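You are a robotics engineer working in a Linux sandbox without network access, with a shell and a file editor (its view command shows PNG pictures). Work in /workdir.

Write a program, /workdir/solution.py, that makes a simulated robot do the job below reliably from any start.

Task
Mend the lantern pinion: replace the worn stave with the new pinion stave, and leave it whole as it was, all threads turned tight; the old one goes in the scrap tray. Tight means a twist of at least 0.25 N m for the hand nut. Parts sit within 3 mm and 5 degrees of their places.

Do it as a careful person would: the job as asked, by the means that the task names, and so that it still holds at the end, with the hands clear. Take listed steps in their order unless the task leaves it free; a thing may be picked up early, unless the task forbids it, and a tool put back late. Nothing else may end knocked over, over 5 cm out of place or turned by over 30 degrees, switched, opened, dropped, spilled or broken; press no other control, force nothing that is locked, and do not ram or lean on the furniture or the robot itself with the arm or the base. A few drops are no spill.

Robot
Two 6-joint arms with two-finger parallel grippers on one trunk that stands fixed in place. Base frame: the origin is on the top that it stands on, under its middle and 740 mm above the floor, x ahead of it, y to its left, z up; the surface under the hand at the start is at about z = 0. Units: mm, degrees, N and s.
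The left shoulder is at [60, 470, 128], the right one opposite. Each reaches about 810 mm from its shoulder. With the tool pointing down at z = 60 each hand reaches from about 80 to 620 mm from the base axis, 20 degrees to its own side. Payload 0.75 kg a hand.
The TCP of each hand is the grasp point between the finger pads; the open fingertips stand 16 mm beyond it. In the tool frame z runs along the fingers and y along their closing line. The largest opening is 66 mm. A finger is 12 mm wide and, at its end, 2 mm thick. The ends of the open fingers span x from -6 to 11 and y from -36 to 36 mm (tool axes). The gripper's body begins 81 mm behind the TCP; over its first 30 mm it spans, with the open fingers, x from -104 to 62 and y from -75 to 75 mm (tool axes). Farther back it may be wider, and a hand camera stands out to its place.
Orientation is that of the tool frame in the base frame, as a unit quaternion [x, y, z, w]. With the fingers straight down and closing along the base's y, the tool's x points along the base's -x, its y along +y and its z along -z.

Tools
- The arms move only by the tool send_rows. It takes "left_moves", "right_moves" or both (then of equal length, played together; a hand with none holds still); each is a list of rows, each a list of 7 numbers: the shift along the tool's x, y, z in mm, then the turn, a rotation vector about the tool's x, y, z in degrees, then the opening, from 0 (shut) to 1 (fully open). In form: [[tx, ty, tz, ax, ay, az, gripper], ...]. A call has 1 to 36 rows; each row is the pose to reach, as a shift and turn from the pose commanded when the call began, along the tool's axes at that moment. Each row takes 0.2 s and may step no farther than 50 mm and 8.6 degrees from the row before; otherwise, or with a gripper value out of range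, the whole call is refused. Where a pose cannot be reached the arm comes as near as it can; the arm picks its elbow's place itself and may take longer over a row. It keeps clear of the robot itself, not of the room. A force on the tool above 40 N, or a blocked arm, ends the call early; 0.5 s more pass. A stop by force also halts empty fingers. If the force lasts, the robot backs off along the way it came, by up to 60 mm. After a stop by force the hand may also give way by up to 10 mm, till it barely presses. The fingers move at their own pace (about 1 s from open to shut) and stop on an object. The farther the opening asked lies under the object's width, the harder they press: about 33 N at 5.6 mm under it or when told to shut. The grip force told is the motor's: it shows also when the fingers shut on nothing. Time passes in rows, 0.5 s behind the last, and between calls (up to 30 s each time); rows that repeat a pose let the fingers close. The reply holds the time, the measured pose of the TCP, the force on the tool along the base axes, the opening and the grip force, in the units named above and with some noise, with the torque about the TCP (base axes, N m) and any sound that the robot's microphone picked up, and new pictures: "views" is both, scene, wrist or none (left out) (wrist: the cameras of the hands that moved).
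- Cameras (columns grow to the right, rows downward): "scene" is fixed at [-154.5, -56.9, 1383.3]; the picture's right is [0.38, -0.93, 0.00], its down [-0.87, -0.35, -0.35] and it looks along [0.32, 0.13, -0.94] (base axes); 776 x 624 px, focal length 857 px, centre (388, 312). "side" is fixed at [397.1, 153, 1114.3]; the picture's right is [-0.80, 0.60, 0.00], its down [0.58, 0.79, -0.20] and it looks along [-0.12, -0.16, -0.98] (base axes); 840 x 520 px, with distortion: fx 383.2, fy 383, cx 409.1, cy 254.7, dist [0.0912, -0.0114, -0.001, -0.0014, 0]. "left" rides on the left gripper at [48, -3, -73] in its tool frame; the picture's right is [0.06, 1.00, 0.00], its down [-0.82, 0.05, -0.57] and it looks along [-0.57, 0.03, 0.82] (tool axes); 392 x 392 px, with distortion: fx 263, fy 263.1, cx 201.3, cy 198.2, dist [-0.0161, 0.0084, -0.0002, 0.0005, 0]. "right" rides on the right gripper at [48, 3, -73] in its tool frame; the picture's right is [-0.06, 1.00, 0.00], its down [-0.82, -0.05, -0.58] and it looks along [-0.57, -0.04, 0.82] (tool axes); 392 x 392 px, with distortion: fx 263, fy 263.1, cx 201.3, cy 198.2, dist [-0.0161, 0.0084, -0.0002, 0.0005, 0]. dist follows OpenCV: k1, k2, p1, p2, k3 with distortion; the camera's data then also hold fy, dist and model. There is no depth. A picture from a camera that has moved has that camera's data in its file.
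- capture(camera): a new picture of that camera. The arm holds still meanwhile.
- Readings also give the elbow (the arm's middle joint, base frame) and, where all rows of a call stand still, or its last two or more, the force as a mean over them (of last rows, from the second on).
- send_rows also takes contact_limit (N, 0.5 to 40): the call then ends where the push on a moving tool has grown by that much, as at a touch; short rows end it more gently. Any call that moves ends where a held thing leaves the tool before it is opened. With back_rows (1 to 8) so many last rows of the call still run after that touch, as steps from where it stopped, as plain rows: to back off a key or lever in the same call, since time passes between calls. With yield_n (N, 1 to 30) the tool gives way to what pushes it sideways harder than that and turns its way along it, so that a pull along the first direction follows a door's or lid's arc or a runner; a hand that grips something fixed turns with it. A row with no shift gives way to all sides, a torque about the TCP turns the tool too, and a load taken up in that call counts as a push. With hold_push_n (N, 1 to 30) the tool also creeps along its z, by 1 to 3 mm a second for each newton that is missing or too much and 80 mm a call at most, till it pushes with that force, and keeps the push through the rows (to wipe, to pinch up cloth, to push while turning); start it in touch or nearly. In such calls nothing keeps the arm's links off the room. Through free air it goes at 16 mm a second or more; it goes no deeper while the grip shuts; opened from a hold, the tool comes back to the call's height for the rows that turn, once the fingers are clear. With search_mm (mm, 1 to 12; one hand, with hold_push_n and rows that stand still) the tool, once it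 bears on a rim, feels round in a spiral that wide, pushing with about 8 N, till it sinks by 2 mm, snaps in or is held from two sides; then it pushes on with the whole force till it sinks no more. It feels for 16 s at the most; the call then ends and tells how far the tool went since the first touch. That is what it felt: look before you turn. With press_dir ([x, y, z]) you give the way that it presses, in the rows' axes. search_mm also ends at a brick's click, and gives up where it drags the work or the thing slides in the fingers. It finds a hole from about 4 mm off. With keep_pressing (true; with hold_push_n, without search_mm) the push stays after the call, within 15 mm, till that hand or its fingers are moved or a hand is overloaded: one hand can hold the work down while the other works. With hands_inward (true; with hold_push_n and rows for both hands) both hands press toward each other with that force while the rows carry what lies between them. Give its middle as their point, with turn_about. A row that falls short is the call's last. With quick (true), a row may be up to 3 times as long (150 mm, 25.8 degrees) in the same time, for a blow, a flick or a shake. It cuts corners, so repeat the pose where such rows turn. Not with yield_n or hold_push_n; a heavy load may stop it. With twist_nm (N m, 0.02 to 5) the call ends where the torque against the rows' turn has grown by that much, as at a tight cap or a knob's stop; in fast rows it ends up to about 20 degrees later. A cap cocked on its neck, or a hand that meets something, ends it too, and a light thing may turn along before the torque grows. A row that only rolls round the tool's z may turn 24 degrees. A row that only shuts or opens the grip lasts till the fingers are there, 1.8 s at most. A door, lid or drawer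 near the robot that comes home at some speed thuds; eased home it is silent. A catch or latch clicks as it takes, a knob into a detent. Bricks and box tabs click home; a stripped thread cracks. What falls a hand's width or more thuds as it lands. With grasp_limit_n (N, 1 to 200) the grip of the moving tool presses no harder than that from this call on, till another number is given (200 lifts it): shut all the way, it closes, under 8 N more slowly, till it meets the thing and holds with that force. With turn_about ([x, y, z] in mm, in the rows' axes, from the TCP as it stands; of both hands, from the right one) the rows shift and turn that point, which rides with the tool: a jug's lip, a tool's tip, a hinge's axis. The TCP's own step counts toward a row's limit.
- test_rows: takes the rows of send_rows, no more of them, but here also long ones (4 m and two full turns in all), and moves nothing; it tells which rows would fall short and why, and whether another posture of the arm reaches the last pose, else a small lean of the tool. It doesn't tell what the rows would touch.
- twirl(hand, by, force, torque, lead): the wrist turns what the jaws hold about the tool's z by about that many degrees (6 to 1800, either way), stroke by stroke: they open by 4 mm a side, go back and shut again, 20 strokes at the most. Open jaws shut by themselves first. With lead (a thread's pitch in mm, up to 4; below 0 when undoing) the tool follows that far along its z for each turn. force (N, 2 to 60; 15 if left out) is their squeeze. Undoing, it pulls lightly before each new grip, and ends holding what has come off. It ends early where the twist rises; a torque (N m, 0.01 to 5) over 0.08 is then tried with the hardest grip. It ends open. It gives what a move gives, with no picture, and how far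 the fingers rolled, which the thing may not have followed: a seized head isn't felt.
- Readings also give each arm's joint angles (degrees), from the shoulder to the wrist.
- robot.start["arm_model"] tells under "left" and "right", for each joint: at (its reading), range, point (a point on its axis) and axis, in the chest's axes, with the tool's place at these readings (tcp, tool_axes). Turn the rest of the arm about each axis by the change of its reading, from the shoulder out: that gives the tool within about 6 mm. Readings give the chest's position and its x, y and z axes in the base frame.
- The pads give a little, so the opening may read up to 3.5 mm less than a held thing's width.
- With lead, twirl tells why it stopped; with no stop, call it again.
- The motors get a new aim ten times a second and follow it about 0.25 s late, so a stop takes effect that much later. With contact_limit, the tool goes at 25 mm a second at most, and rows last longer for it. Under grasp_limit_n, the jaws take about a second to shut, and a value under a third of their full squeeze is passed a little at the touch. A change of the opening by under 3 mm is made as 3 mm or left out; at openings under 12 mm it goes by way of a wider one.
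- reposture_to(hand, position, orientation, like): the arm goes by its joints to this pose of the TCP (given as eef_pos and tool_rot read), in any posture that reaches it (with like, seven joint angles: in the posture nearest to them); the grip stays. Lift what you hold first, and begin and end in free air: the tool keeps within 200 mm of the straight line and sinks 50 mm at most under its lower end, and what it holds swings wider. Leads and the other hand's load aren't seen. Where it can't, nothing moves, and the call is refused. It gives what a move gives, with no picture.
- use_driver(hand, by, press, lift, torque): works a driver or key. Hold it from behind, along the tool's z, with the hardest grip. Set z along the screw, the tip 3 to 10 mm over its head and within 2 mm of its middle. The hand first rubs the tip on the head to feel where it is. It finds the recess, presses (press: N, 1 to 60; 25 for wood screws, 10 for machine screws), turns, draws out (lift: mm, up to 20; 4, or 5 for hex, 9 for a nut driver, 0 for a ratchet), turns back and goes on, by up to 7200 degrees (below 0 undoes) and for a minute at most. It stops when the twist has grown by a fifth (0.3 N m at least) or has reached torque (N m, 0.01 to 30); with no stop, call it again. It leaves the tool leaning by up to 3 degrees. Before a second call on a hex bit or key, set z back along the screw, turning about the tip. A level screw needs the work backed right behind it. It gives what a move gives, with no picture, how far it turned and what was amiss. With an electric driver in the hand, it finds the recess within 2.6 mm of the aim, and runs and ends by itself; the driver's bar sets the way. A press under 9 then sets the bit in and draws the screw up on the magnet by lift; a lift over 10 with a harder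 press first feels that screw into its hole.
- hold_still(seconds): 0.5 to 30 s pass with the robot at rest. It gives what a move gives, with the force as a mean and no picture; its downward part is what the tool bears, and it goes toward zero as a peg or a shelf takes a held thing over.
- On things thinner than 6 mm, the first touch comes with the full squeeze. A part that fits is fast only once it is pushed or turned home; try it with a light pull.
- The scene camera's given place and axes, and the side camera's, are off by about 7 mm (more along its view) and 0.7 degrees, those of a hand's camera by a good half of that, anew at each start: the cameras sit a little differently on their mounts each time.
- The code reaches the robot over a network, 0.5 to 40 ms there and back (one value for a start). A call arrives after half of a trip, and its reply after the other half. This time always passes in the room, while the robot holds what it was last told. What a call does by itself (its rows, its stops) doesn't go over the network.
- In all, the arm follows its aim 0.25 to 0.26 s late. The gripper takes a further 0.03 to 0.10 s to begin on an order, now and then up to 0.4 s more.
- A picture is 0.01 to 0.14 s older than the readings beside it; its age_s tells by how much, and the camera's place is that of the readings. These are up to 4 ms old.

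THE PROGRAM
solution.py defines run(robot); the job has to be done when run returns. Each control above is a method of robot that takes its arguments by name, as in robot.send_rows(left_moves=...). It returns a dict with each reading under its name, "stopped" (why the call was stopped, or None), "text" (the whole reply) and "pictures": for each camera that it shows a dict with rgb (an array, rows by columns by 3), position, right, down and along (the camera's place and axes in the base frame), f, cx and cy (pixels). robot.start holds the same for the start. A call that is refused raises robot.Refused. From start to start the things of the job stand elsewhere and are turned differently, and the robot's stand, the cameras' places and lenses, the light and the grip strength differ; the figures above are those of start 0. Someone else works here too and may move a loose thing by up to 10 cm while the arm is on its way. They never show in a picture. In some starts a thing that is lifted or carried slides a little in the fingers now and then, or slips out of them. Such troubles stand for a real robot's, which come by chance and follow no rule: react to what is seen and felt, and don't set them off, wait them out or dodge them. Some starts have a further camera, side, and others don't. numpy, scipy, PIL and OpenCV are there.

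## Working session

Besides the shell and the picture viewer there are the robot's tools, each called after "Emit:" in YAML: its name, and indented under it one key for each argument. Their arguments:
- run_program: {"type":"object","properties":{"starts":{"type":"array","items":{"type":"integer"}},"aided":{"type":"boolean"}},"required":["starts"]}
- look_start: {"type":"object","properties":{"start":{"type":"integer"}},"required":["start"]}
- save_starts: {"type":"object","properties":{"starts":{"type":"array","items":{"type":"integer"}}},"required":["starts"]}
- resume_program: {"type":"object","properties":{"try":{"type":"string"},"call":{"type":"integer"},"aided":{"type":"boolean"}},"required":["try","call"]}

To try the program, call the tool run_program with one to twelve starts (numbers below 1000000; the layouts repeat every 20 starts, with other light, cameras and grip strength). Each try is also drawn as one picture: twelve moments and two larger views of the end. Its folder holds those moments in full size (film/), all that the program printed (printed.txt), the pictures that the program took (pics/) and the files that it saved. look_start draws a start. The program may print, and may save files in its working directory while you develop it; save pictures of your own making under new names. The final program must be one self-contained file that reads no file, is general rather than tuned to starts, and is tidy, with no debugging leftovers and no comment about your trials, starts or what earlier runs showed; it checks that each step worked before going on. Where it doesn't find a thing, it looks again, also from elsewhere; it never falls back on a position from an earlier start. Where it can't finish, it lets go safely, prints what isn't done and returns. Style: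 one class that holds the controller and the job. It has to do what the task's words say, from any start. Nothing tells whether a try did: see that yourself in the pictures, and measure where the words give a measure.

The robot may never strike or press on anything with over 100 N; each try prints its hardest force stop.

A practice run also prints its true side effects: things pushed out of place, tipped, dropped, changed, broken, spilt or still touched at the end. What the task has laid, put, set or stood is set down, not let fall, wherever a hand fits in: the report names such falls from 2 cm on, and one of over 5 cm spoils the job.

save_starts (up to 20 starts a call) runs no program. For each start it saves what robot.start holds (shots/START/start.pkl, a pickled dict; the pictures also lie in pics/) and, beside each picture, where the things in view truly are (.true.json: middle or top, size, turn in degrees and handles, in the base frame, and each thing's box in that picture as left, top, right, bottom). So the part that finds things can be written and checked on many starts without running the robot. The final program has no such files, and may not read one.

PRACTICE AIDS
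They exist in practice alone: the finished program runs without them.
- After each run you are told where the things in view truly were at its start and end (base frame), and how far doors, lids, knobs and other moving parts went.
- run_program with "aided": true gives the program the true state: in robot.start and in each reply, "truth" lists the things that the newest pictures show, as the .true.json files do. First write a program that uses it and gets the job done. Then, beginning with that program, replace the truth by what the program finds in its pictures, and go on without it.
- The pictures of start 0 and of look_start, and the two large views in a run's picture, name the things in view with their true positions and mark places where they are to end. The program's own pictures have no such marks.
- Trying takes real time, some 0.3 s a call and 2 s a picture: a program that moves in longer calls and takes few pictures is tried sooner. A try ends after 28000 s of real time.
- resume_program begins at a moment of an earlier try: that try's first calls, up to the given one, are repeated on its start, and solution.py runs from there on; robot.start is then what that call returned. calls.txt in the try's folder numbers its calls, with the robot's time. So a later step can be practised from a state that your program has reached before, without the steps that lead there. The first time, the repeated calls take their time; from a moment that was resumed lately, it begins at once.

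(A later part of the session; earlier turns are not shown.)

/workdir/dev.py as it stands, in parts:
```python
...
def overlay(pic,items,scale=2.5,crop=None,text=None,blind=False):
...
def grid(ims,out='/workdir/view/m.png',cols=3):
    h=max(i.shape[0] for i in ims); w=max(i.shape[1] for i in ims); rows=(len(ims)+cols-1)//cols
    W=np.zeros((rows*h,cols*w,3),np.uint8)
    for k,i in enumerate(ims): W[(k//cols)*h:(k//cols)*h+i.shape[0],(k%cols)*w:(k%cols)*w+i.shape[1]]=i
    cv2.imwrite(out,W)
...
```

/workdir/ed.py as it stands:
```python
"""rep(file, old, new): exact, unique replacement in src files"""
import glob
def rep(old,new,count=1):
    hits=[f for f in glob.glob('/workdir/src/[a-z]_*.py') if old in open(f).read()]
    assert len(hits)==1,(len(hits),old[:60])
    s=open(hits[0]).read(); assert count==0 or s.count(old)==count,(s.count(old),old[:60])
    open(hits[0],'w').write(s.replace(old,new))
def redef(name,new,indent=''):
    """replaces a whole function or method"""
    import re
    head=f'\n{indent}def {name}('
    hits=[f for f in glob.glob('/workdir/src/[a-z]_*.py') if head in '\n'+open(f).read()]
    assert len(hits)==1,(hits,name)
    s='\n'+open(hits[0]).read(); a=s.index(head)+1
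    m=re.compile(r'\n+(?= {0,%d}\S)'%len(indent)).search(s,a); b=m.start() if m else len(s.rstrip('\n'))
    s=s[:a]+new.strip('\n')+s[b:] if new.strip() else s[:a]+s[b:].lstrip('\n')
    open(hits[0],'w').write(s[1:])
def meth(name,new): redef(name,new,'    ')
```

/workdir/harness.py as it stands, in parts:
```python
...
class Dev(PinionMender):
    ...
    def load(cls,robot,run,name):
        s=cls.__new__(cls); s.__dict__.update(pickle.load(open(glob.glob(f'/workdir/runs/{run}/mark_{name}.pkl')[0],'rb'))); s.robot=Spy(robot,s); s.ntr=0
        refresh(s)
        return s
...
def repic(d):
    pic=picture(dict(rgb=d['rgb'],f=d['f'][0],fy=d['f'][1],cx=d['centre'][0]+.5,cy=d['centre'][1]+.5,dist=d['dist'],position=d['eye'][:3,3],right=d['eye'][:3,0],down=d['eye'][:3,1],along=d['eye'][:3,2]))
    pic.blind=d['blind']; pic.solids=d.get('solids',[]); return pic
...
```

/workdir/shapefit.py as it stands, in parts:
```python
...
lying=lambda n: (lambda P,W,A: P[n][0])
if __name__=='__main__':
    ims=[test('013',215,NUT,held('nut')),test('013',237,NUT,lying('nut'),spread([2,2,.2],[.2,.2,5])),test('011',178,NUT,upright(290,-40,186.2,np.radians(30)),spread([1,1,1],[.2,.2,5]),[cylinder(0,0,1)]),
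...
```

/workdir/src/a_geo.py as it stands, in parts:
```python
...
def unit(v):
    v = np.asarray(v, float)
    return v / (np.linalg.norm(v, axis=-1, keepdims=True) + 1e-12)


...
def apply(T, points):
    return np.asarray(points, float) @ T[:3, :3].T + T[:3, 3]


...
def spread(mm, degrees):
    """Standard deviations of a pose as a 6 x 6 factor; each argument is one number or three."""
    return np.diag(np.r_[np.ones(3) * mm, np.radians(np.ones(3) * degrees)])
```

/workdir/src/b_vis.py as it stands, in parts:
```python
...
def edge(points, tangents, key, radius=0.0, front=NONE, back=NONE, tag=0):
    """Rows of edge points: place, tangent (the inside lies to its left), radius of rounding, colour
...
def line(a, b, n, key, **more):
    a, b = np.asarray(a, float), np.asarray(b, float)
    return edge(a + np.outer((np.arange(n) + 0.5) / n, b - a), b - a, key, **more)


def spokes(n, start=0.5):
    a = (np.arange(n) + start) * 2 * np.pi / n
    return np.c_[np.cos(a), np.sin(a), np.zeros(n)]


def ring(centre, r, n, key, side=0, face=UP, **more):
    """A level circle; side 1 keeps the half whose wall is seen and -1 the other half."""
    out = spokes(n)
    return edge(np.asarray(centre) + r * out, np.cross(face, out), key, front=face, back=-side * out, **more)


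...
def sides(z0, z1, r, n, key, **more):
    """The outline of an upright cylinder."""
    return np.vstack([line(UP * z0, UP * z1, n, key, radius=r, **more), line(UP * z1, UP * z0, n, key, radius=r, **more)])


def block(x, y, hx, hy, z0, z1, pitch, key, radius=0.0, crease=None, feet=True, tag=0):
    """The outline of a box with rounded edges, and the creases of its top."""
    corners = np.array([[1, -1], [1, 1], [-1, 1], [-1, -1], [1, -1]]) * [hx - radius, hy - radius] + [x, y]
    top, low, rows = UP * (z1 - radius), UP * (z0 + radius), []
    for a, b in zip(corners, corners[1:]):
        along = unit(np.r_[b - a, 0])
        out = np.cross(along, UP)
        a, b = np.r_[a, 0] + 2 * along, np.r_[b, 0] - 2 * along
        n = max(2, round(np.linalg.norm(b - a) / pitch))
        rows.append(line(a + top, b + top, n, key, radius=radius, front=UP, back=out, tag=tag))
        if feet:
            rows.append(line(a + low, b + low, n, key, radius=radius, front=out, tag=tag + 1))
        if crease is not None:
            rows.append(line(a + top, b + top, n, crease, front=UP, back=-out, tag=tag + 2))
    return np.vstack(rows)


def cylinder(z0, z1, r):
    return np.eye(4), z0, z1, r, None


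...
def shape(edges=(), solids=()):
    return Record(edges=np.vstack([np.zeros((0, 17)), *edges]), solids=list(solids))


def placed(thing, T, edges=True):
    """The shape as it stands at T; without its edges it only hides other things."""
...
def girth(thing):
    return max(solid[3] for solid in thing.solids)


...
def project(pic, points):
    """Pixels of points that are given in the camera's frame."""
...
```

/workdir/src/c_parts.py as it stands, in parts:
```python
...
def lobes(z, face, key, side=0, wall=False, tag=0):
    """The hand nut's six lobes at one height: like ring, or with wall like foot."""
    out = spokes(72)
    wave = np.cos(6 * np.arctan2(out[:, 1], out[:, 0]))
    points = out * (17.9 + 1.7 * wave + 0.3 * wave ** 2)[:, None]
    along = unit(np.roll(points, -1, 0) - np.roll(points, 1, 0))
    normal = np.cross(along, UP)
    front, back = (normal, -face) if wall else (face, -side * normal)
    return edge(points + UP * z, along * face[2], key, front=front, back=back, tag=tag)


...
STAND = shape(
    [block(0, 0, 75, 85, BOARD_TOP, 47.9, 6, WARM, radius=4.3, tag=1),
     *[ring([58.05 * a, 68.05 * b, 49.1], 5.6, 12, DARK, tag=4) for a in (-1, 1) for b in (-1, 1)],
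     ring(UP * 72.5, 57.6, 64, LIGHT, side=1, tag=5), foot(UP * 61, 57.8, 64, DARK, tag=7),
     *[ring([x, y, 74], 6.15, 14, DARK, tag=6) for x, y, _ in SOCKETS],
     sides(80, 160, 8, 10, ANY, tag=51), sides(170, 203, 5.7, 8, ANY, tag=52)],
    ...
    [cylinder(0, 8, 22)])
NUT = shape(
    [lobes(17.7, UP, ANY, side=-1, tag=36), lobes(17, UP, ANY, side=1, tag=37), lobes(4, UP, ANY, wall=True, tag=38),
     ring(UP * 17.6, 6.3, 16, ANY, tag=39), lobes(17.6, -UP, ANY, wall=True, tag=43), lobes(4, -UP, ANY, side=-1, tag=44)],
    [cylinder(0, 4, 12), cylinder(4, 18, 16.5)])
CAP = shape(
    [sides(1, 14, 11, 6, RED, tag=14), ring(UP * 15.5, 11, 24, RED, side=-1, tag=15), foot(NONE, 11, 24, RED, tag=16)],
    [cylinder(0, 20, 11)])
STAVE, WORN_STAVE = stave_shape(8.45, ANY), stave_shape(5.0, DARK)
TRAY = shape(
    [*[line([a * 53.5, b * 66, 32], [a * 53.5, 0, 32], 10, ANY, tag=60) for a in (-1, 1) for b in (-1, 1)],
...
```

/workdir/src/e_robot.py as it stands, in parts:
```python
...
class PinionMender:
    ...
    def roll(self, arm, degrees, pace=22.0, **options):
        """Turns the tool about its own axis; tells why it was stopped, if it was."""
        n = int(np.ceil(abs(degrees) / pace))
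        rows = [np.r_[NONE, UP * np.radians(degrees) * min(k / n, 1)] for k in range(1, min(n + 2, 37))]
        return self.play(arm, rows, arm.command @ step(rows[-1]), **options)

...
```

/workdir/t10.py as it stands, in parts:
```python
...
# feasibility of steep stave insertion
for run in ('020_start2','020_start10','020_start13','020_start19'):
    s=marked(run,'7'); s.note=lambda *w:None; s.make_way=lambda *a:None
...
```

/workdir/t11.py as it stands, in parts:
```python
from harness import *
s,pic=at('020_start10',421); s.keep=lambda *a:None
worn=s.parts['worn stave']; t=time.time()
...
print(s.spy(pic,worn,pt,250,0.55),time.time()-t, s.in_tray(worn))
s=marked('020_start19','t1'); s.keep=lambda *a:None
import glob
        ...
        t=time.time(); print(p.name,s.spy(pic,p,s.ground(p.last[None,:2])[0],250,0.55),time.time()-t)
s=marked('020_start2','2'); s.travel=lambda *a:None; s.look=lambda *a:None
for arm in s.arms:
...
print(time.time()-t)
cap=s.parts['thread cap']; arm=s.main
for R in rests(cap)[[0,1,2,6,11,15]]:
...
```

View /workdir/view/m.png

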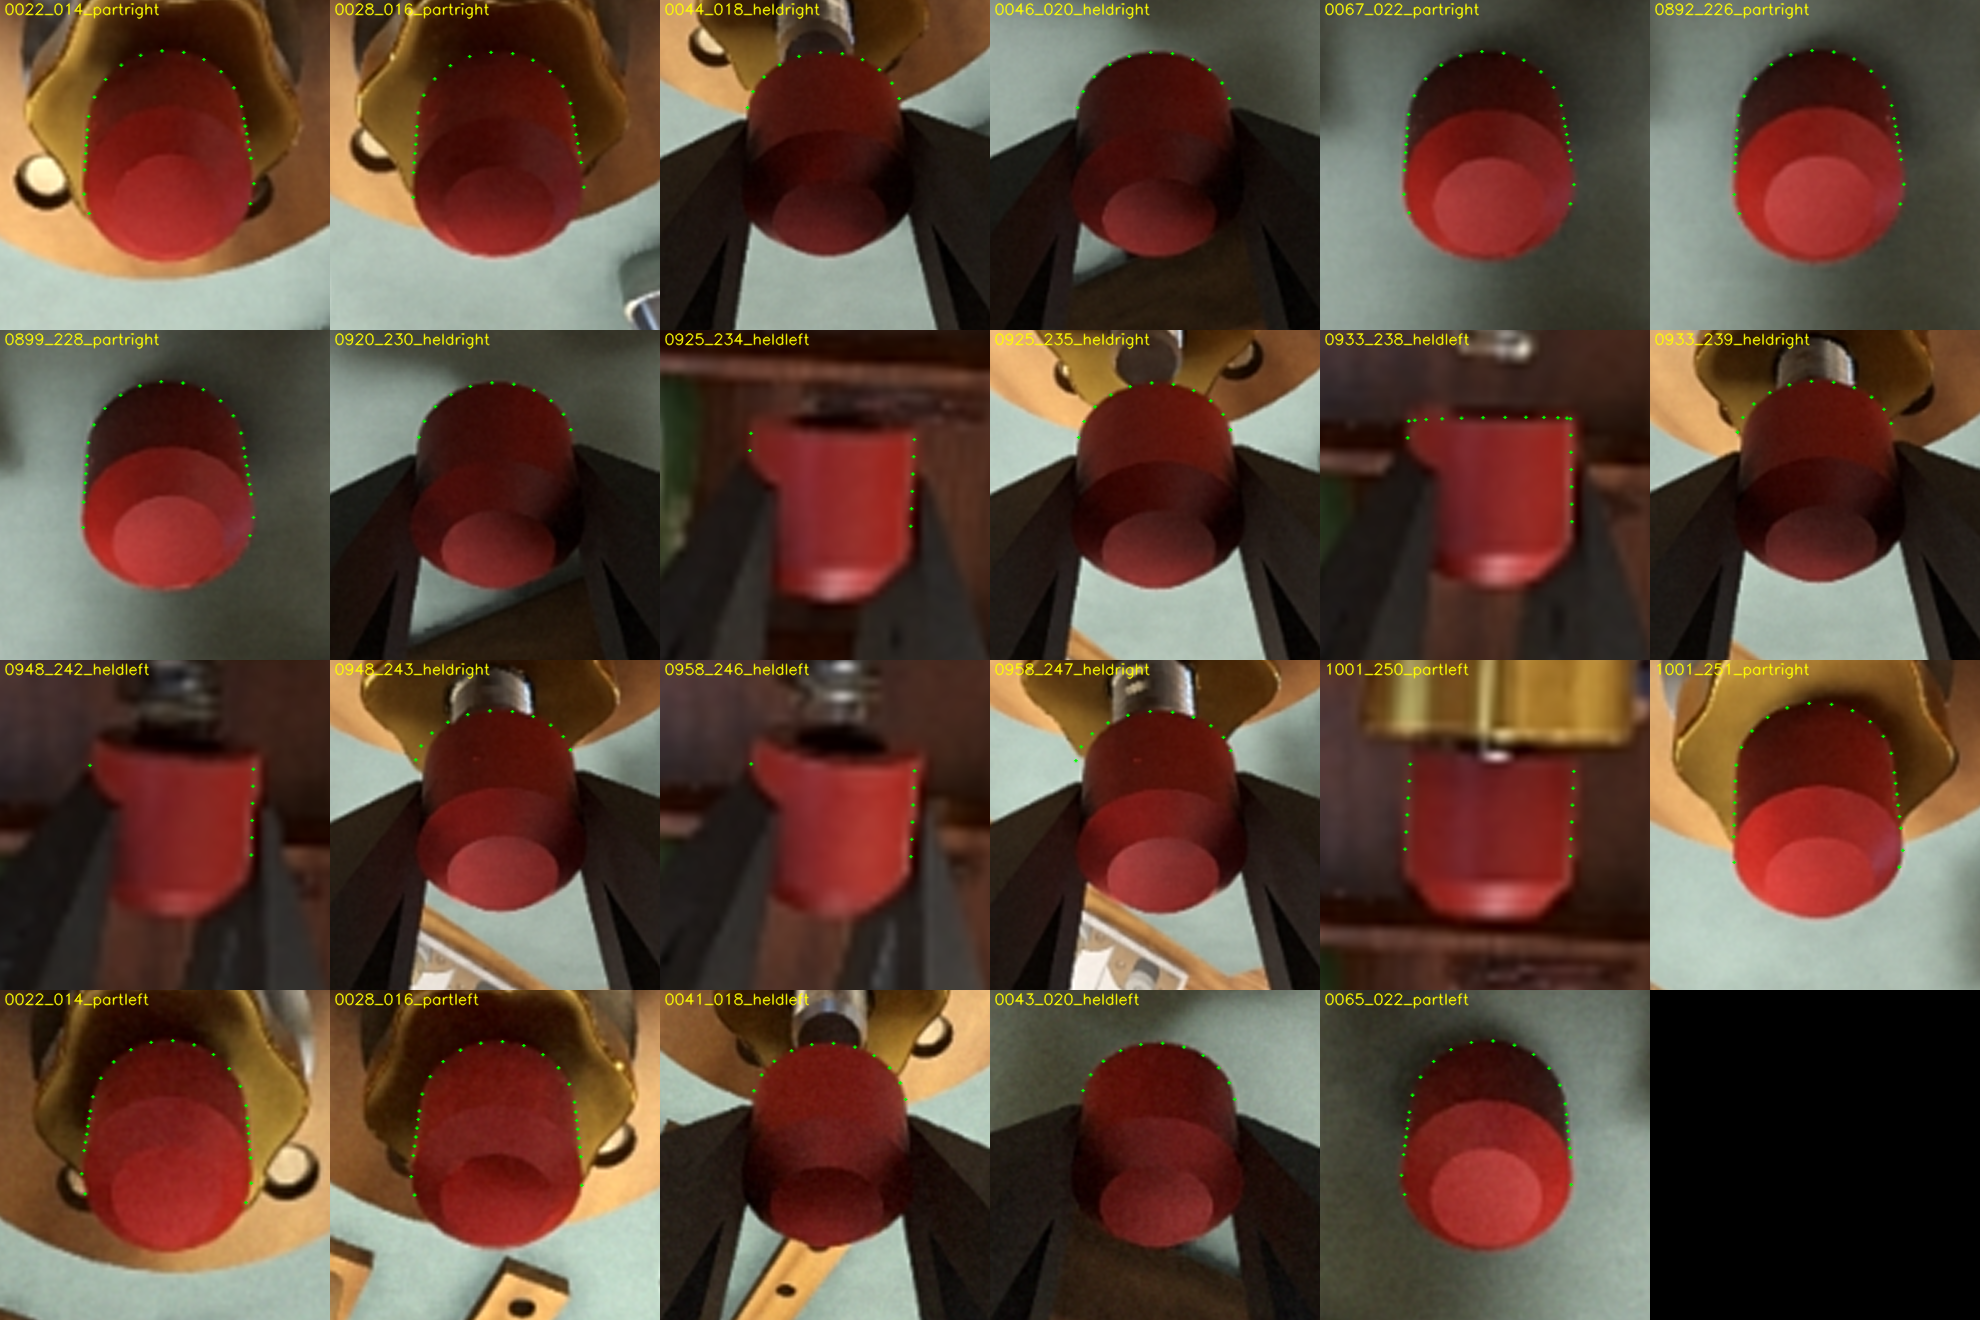

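```bash
cd /workdir && python3 - <<'E'
from ed import *
rep('''def block(x, y''','''def corner(points, along, lower, upper, key, tag=0):
    """The edge between two faces with these normals: an outline where only one is seen, else a crease."""
    return np.vstack([edge(points, along, key, front=upper, back=lower, tag=tag), edge(points, -along, key, front=lower, back=upper, tag=tag + 1),
                      edge(points, along, ANY, front=upper, back=-lower, tag=tag + 2)])


def lathe(profile, n, key, tag=0):
    """The circular edges at the inner points of a profile, which lists radius and height from the foot up."""
    out, profile = spokes(n), np.array(profile, float)
    normals = [out * rise - UP * spread for spread, rise in unit(np.diff(profile, axis=0))]
    return np.vstack([corner(r * out + UP * z, np.cross(UP, out), normals[k], normals[k + 1], key, tag + 3 * k)
                      for k, (r, z) in enumerate(profile[1:-1])])


def block(x, y''')
redef('lobes','''
def lobes(low, high, tag=0):
    """The edges of the hand nut's six lobes."""
    out = spokes(60)
    wave = np.cos(6 * np.arctan2(out[:, 1], out[:, 0]))
    points = out * (17.9 + 1.7 * wave + 0.3 * wave ** 2)[:, None]
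    along = unit(np.roll(points, -1, 0) - np.roll(points, 1, 0))
    wall = np.cross(along, UP)
    rows = [corner(points + UP * low, along, -UP, wall, ANY, tag), corner(points + UP * high, along, wall, UP, ANY, tag + 3)]
    for tip in spokes(6, 0):
        for sense in (1, -1):
            past = 0.7 * sense * np.cross(UP, tip)
            ends = 16 * tip + np.outer([low + 1, high - 1][::sense], UP)
            rows.append(line(*ends, 3, ANY, radius=3.9, front=tip - past, back=tip + past, tag=tag + 6))
    return np.vstack(rows)
''')
s=open('/workdir/src/c_parts.py').read()
a=s.index('NUT = shape('); b=s.index('STAVE, WORN')
s=s[:a]+'''NUT = shape(
    [lobes(5.5, 17.6, tag=100), lathe([(0, 0), (12, 0), (12, 5.5)], 24, ANY, tag=110), sides(1, 5, 12, 2, ANY, tag=113),
     ring(UP * 17.6, 6.3, 16, ANY, tag=114), ring(NONE, 6.3, 16, DARK, face=-UP, tag=115)],
    [cylinder(0, 5.5, 12), cylinder(5.5, 18, 16.5)])
CAP = shape(
    [lathe([(0, 0), (11, 0), (11, 16), (7, 20), (0, 20)], 24, RED, tag=120), sides(1, 15, 11, 6, RED, tag=130),
     ring(NONE, 6.2, 16, DARK, face=-UP, tag=131)],
    [cylinder(0, 16, 11), cylinder(16, 20, 7)])
'''+s[b:]
open('/workdir/src/c_parts.py','w').write(s)
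E
cat > shp.py <<'E'
from harness import *
import collections
def records(name,runs):
    out=collections.OrderedDict()
    for run in runs:
        for f in sorted(glob.glob(f'/workdir/runs/{run}/ov/*.pkl')):
            if not f.endswith(('held.pkl','part.pkl')): continue
            d=pickle.load(open(f,'rb')); T=d[4][0]; P,ih=d[1][name]
            cands=[P] if P is not None else [v[0]@ih for v in d[3].values()] if ih is not None else []
            if not any(np.linalg.norm(P[:3,3]-T[:3,3])<5 for P in cands): continue
            pic=repic(d[0]); pic.label=run[-2:]+' '+f.split('/')[-1][:4]+d[6]
            out.setdefault((run,f.split('/')[-1][:4]),[T,[],d[2],P is None])[1].append(pic)
    return out
def study(name,thing,runs=('020_start2','020_start10','020_start13','020_start19'),show=None):
    st=collections.defaultdict(list); ims=[]
    for key,(T,pics,stand,held) in records(name,runs).items():
        oth=placed(STAND,stand,False).solids
        f=fit(pics,thing,T,spread(1,[2,2,3] if held else [.5,.5,3]),oth)
        g=gap(T,f.T); 
        if held: print(key,f.good,f.seen,g[:3].round(1),np.degrees(g[3:]).round(1))
        for pic in pics:
            if not hasattr(pic,'last'): continue
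            idx,pts,miss,w=pic.last; dist=np.linalg.norm(apply(f.T,pts)-pic.eye[:3,3],axis=1); side=abs(unit(f.T[:3,3]-pic.eye[:3,3])[2])<0.4
            for t,m,ww,dd in zip(thing.edges[idx,16],miss,w,dist): st[int(t),bool(side)].append((m*dd/263,ww>0,abs(m)<1 and ww>0))
            p=apply(inv(pic.eye)@f.T,UP*10); c=project(pic,p); w=(girth(thing)+12)*263/p[2]
            if held or show: ims.append(overlay(pic,[(thing,f.T,oth)],330/(2*w),(c[0]-w,c[1]-w,c[0]+w,c[1]+w),text=pic.label))
    for k in sorted(st):
        a=np.array(st[k]); print(k,len(a),'hit %.2f'%a[:,2].mean(),'miss %+.2f'%np.median(a[a[:,1]>0,0]) if a[:,1].any() else '')
    return ims
if __name__=='__main__':
    ims=study('thread cap',CAP)[:12]+study('hand nut',NUT)[:6]; grid(ims,cols=6)
E
python3 shp.py
```

```text
('020_start2', '0044') 40 46 [ 0.1  0.3 -0.6] [-0.1  0.2 -0. ]
('020_start2', '0046') 41 46 [ 0.   0.2 -0.2] [ 0.4  0.4 -0. ]
('020_start2', '0920') 42 46 [-0.  -0.   0.1] [ 0.2 -0.  -0. ]
('020_start2', '0925') 87 112 [-0.  -0.2  0.3] [-0.1 -0.4  0. ]
('020_start2', '0933') 85 107 [ 0.3 -0.1 -0.4] [ 4.  -3.  -0.1]
('020_start2', '0948') 66 107 [ 0.3 -0.6  0.4] [-0.5 -2.4 -0. ]
('020_start2', '0958') 51 108 [ 0.2  0.1 -0.2] [ 1.1 -1.5  0. ]
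('020_start10', '0044') 37 45 [ 0.2  0.3 -0.6] [ 0.   0.4 -0. ]
('020_start10', '0046') 37 44 [ 0.1  0.2 -0.4] [-0.1  0.2  0. ]
('020_start13', '0041') 40 48 [ 0.1 -0.2 -0.5] [ 0.2  0.4 -0. ]
('020_start13', '0043') 44 48 [ 0.1 -0.2 -0.3] [-0.6  0.4  0. ]
('020_start19', '0042') 34 46 [ 0.1 -0.2 -0.5] [0.6 0.5 0. ]
('020_start19', '0044') 42 47 [ 0.1 -0.4 -0.4] [-2.1  0.2 -0. ]
(120, False) 307 hit 0.92 miss -0.03
(121, True) 56 hit 0.61 miss -0.83
(122, True) 60 hit 0.87 miss +0.00
(123, False) 244 hit 0.97 miss -0.07
(124, True) 5 hit 1.00 miss -0.30
(125, False) 251 hit 0.75 miss +0.02
(125, True) 42 hit 0.74 miss -0.09
(126, False) 67 hit 0.81 miss -0.08
(127, True) 46 hit 0.98 miss -0.16
(128, False) 605 hit 0.68 miss +0.02
(130, False) 180 hit 0.94 miss -0.01
(130, True) 40 hit 1.00 miss +0.25
(131, True) 74 hit 0.57 miss +0.58
('020_start2', '0190') 50 79 [ 0.5 -1.3  1.1] [-0.4  0.2  0.4]
('020_start2', '0192') 51 81 [ 0.5 -0.8  0.8] [ 0.1 -0.2  0.3]
('020_start2', '0760') 50 79 [ 0.5 -0.8  0.7] [ 0.5 -0.1 -0.2]
('020_start2', '0765') 145 186 [ 0.2 -0.3  0.1] [ 0.9  0.2 -0.3]
('020_start2', '0771') 125 184 [ 0.8 -1.   1. ] [ 0.1 -0.8 -0.9]
('020_start10', '0186') 55 79 [ 0.5 -1.1  0.9] [ 0.  -0.1  0.2]
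('020_start10', '0188') 53 78 [ 0.3 -1.1  0.8] [ 0.2  0.4 -0.6]
('020_start13', '0199') 54 78 [-1.1  0.1  0.9] [ 0.3 -0.1  0.3]
('020_start13', '0201') 54 77 [-0.6  0.1  0.5] [ 0.1 -0.6  0. ]
('020_start19', '0205') 52 79 [-0.3 -0.3  0.4] [ 0.5 -0.1  0.4]
(100, False) 1544 hit 0.52 miss +0.29
(100, True) 718 hit 0.75 miss +0.73
(101, True) 170 hit 0.83 miss +0.06
(102, True) 218 hit 0.81 miss +0.20
(103, False) 2764 hit 0.80 miss +0.07
(103, True) 456 hit 0.70 miss -0.20
(104, True) 230 hit 0.92 miss +0.33
(105, False) 1496 hit 0.75 miss +0.01
(105, True) 522 hit 0.77 miss +0.41
(106, False) 413 hit 0.72 miss -0.14
(106, True) 206 hit 0.91 miss +0.06
(110, False) 36 hit 0.03 miss -0.31
(110, True) 328 hit 0.65 miss -0.16
(111, True) 35 hit 0.74 miss -0.04
(112, True) 33 hit 0.79 miss +0.57
(113, True) 91 hit 0.49 miss -0.26
(114, False) 860 hit 0.55 miss -0.04
(114, True) 167 hit 0.61 miss +0.01
(115, True) 38 hit 0.61 miss +0.36
```

View /workdir/view/m.png

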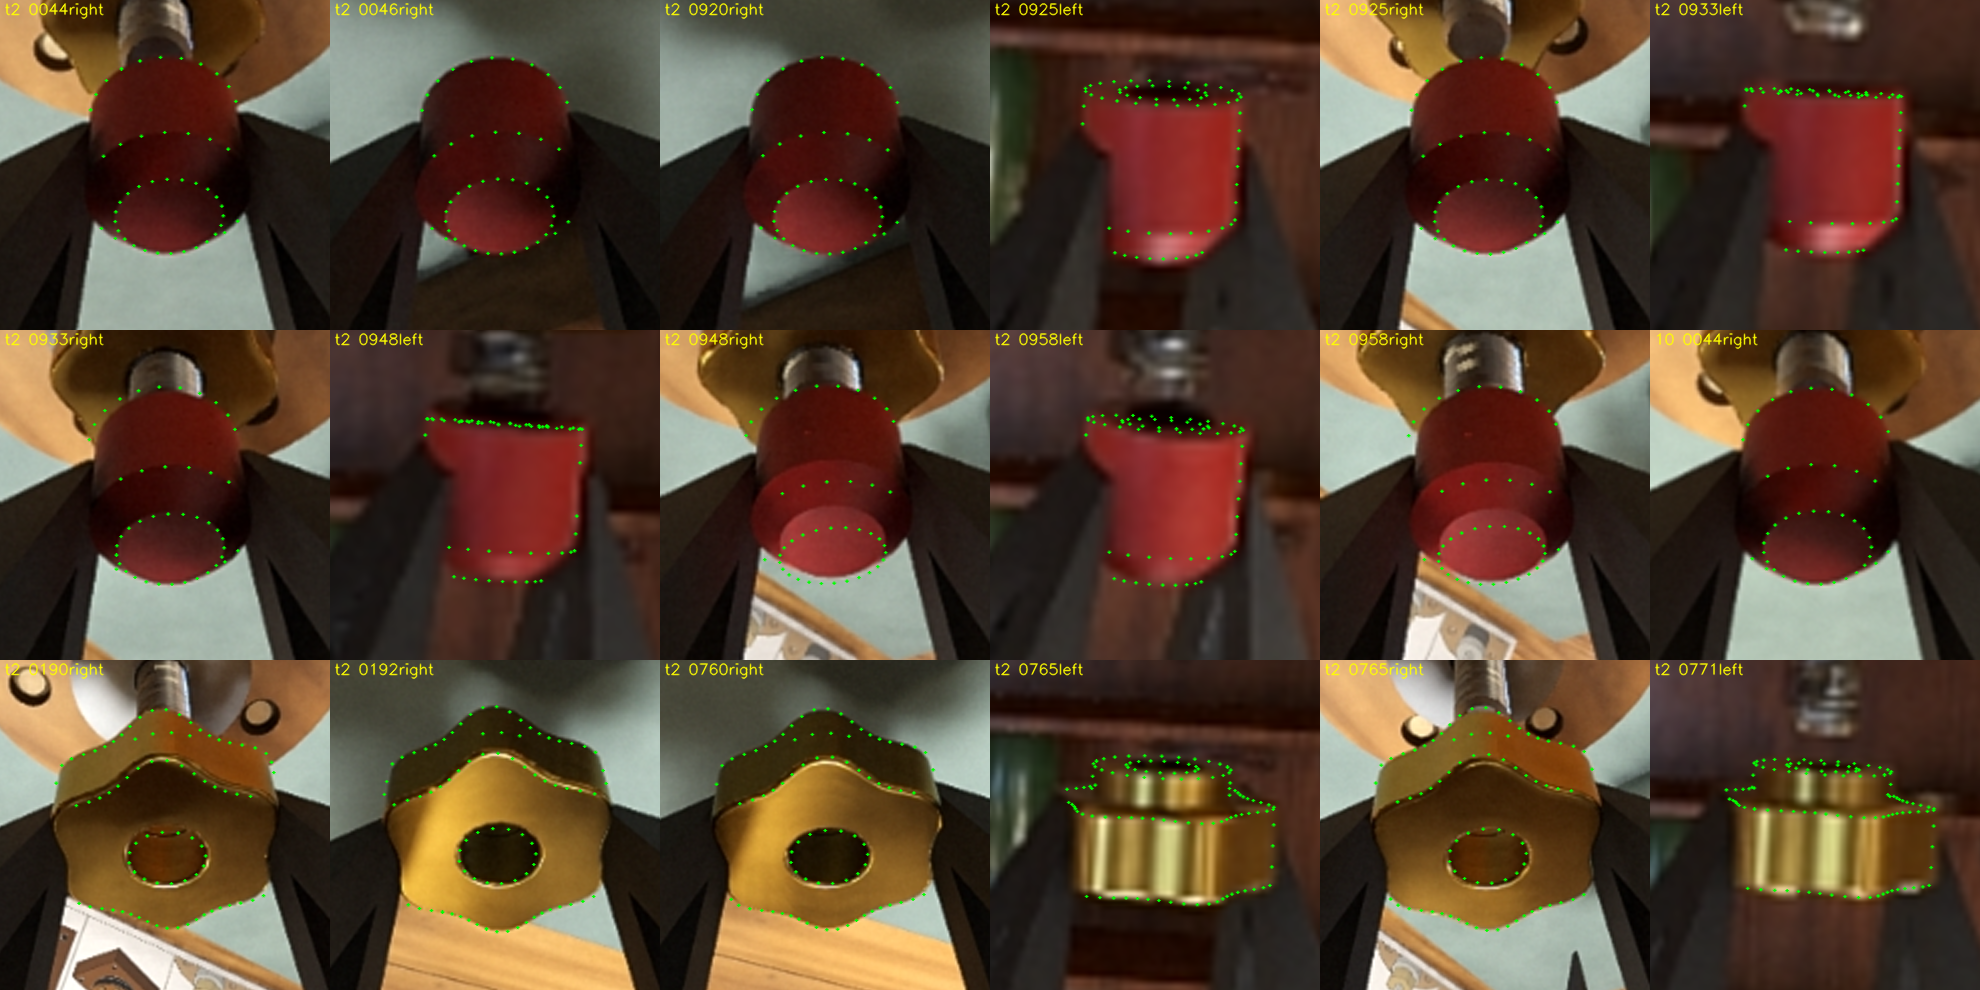

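```bash
cd /workdir && python3 - <<'E'
from ed import *
rep("[lobes(5.5, 17.6, tag=100), lathe([(0, 0), (12, 0), (12, 5.5)], 24, ANY, tag=110), sides(1, 5, 12, 2, ANY, tag=113),",
    "[lobes(4.7, 17.7, tag=100), lathe([(0, 0), (12, 0), (20, 4.7)], 24, ANY, tag=110), sides(1, 4, 12, 2, ANY, tag=113),")
rep("[cylinder(0, 5.5, 12), cylinder(5.5, 18, 16.5)])","[cylinder(0, 4.5, 12), cylinder(4.5, 18, 16.5)])")
rep("ring(NONE, 6.2, 16, DARK, face=-UP, tag=131)","ring(NONE, 6.6, 16, DARK, face=-UP, tag=131)")
E
python3 shp.py | tail -42
```

```text
('020_start19', '0044') 42 47 [ 0.1 -0.4 -0.4] [-2.1  0.2 -0. ]
(120, False) 307 hit 0.92 miss -0.03
(121, True) 56 hit 0.61 miss -0.83
(122, True) 60 hit 0.87 miss +0.02
(123, False) 244 hit 0.97 miss -0.07
(124, True) 5 hit 1.00 miss -0.30
(125, False) 251 hit 0.75 miss +0.02
(125, True) 42 hit 0.74 miss -0.09
(126, False) 67 hit 0.82 miss -0.07
(127, True) 46 hit 0.98 miss -0.15
(128, False) 605 hit 0.68 miss +0.02
(130, False) 180 hit 0.94 miss -0.01
(130, True) 39 hit 1.00 miss +0.25
(131, True) 74 hit 0.57 miss +0.52
('020_start2', '0190') 61 75 [ 0.3 -0.8  0.6] [0.1 0.2 0.5]
('020_start2', '0192') 59 80 [ 0.2 -0.4  0.4] [0.3 0.2 0.2]
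('020_start2', '0760') 55 75 [ 0.2 -0.4  0.3] [-0.7  0.8  0.1]
('020_start2', '0765') 142 183 [-0.1 -0.1 -0. ] [0.3 1.  0.7]
('020_start2', '0771') 128 186 [ 0.1 -0.7  0.6] [-1.1  1.2 -0.2]
('020_start10', '0186') 64 74 [ 0.2 -0.6  0.4] [ 0.3 -0.   0.2]
('020_start10', '0188') 61 75 [-0.1 -0.4  0.2] [ 0.8  0.7 -0.3]
('020_start13', '0199') 54 76 [-0.5 -0.2  0.3] [-0.2 -0.4 -0.1]
('020_start13', '0201') 60 75 [-0.2 -0.   0.1] [-0.1 -0.9 -0. ]
('020_start19', '0205') 58 74 [-0.3 -0.3  0.3] [0.6 0.  0.1]
(100, False) 1545 hit 0.71 miss +0.12
(100, True) 780 hit 0.84 miss +0.06
(101, True) 129 hit 0.71 miss -0.01
(102, True) 169 hit 0.83 miss -0.11
(103, False) 2767 hit 0.80 miss +0.05
(103, True) 459 hit 0.70 miss -0.29
(104, True) 226 hit 0.96 miss +0.01
(105, False) 1497 hit 0.74 miss +0.04
(105, True) 520 hit 0.75 miss +0.61
(106, False) 414 hit 0.78 miss -0.12
(106, True) 219 hit 0.91 miss +0.04
(110, True) 228 hit 0.50 miss +0.20
(111, True) 31 hit 0.74 miss -0.21
(112, True) 37 hit 0.84 miss +0.63
(113, True) 80 hit 0.49 miss -0.32
(114, False) 865 hit 0.55 miss -0.05
(114, True) 166 hit 0.61 miss -0.02
(115, True) 38 hit 0.66 miss +0.46
```

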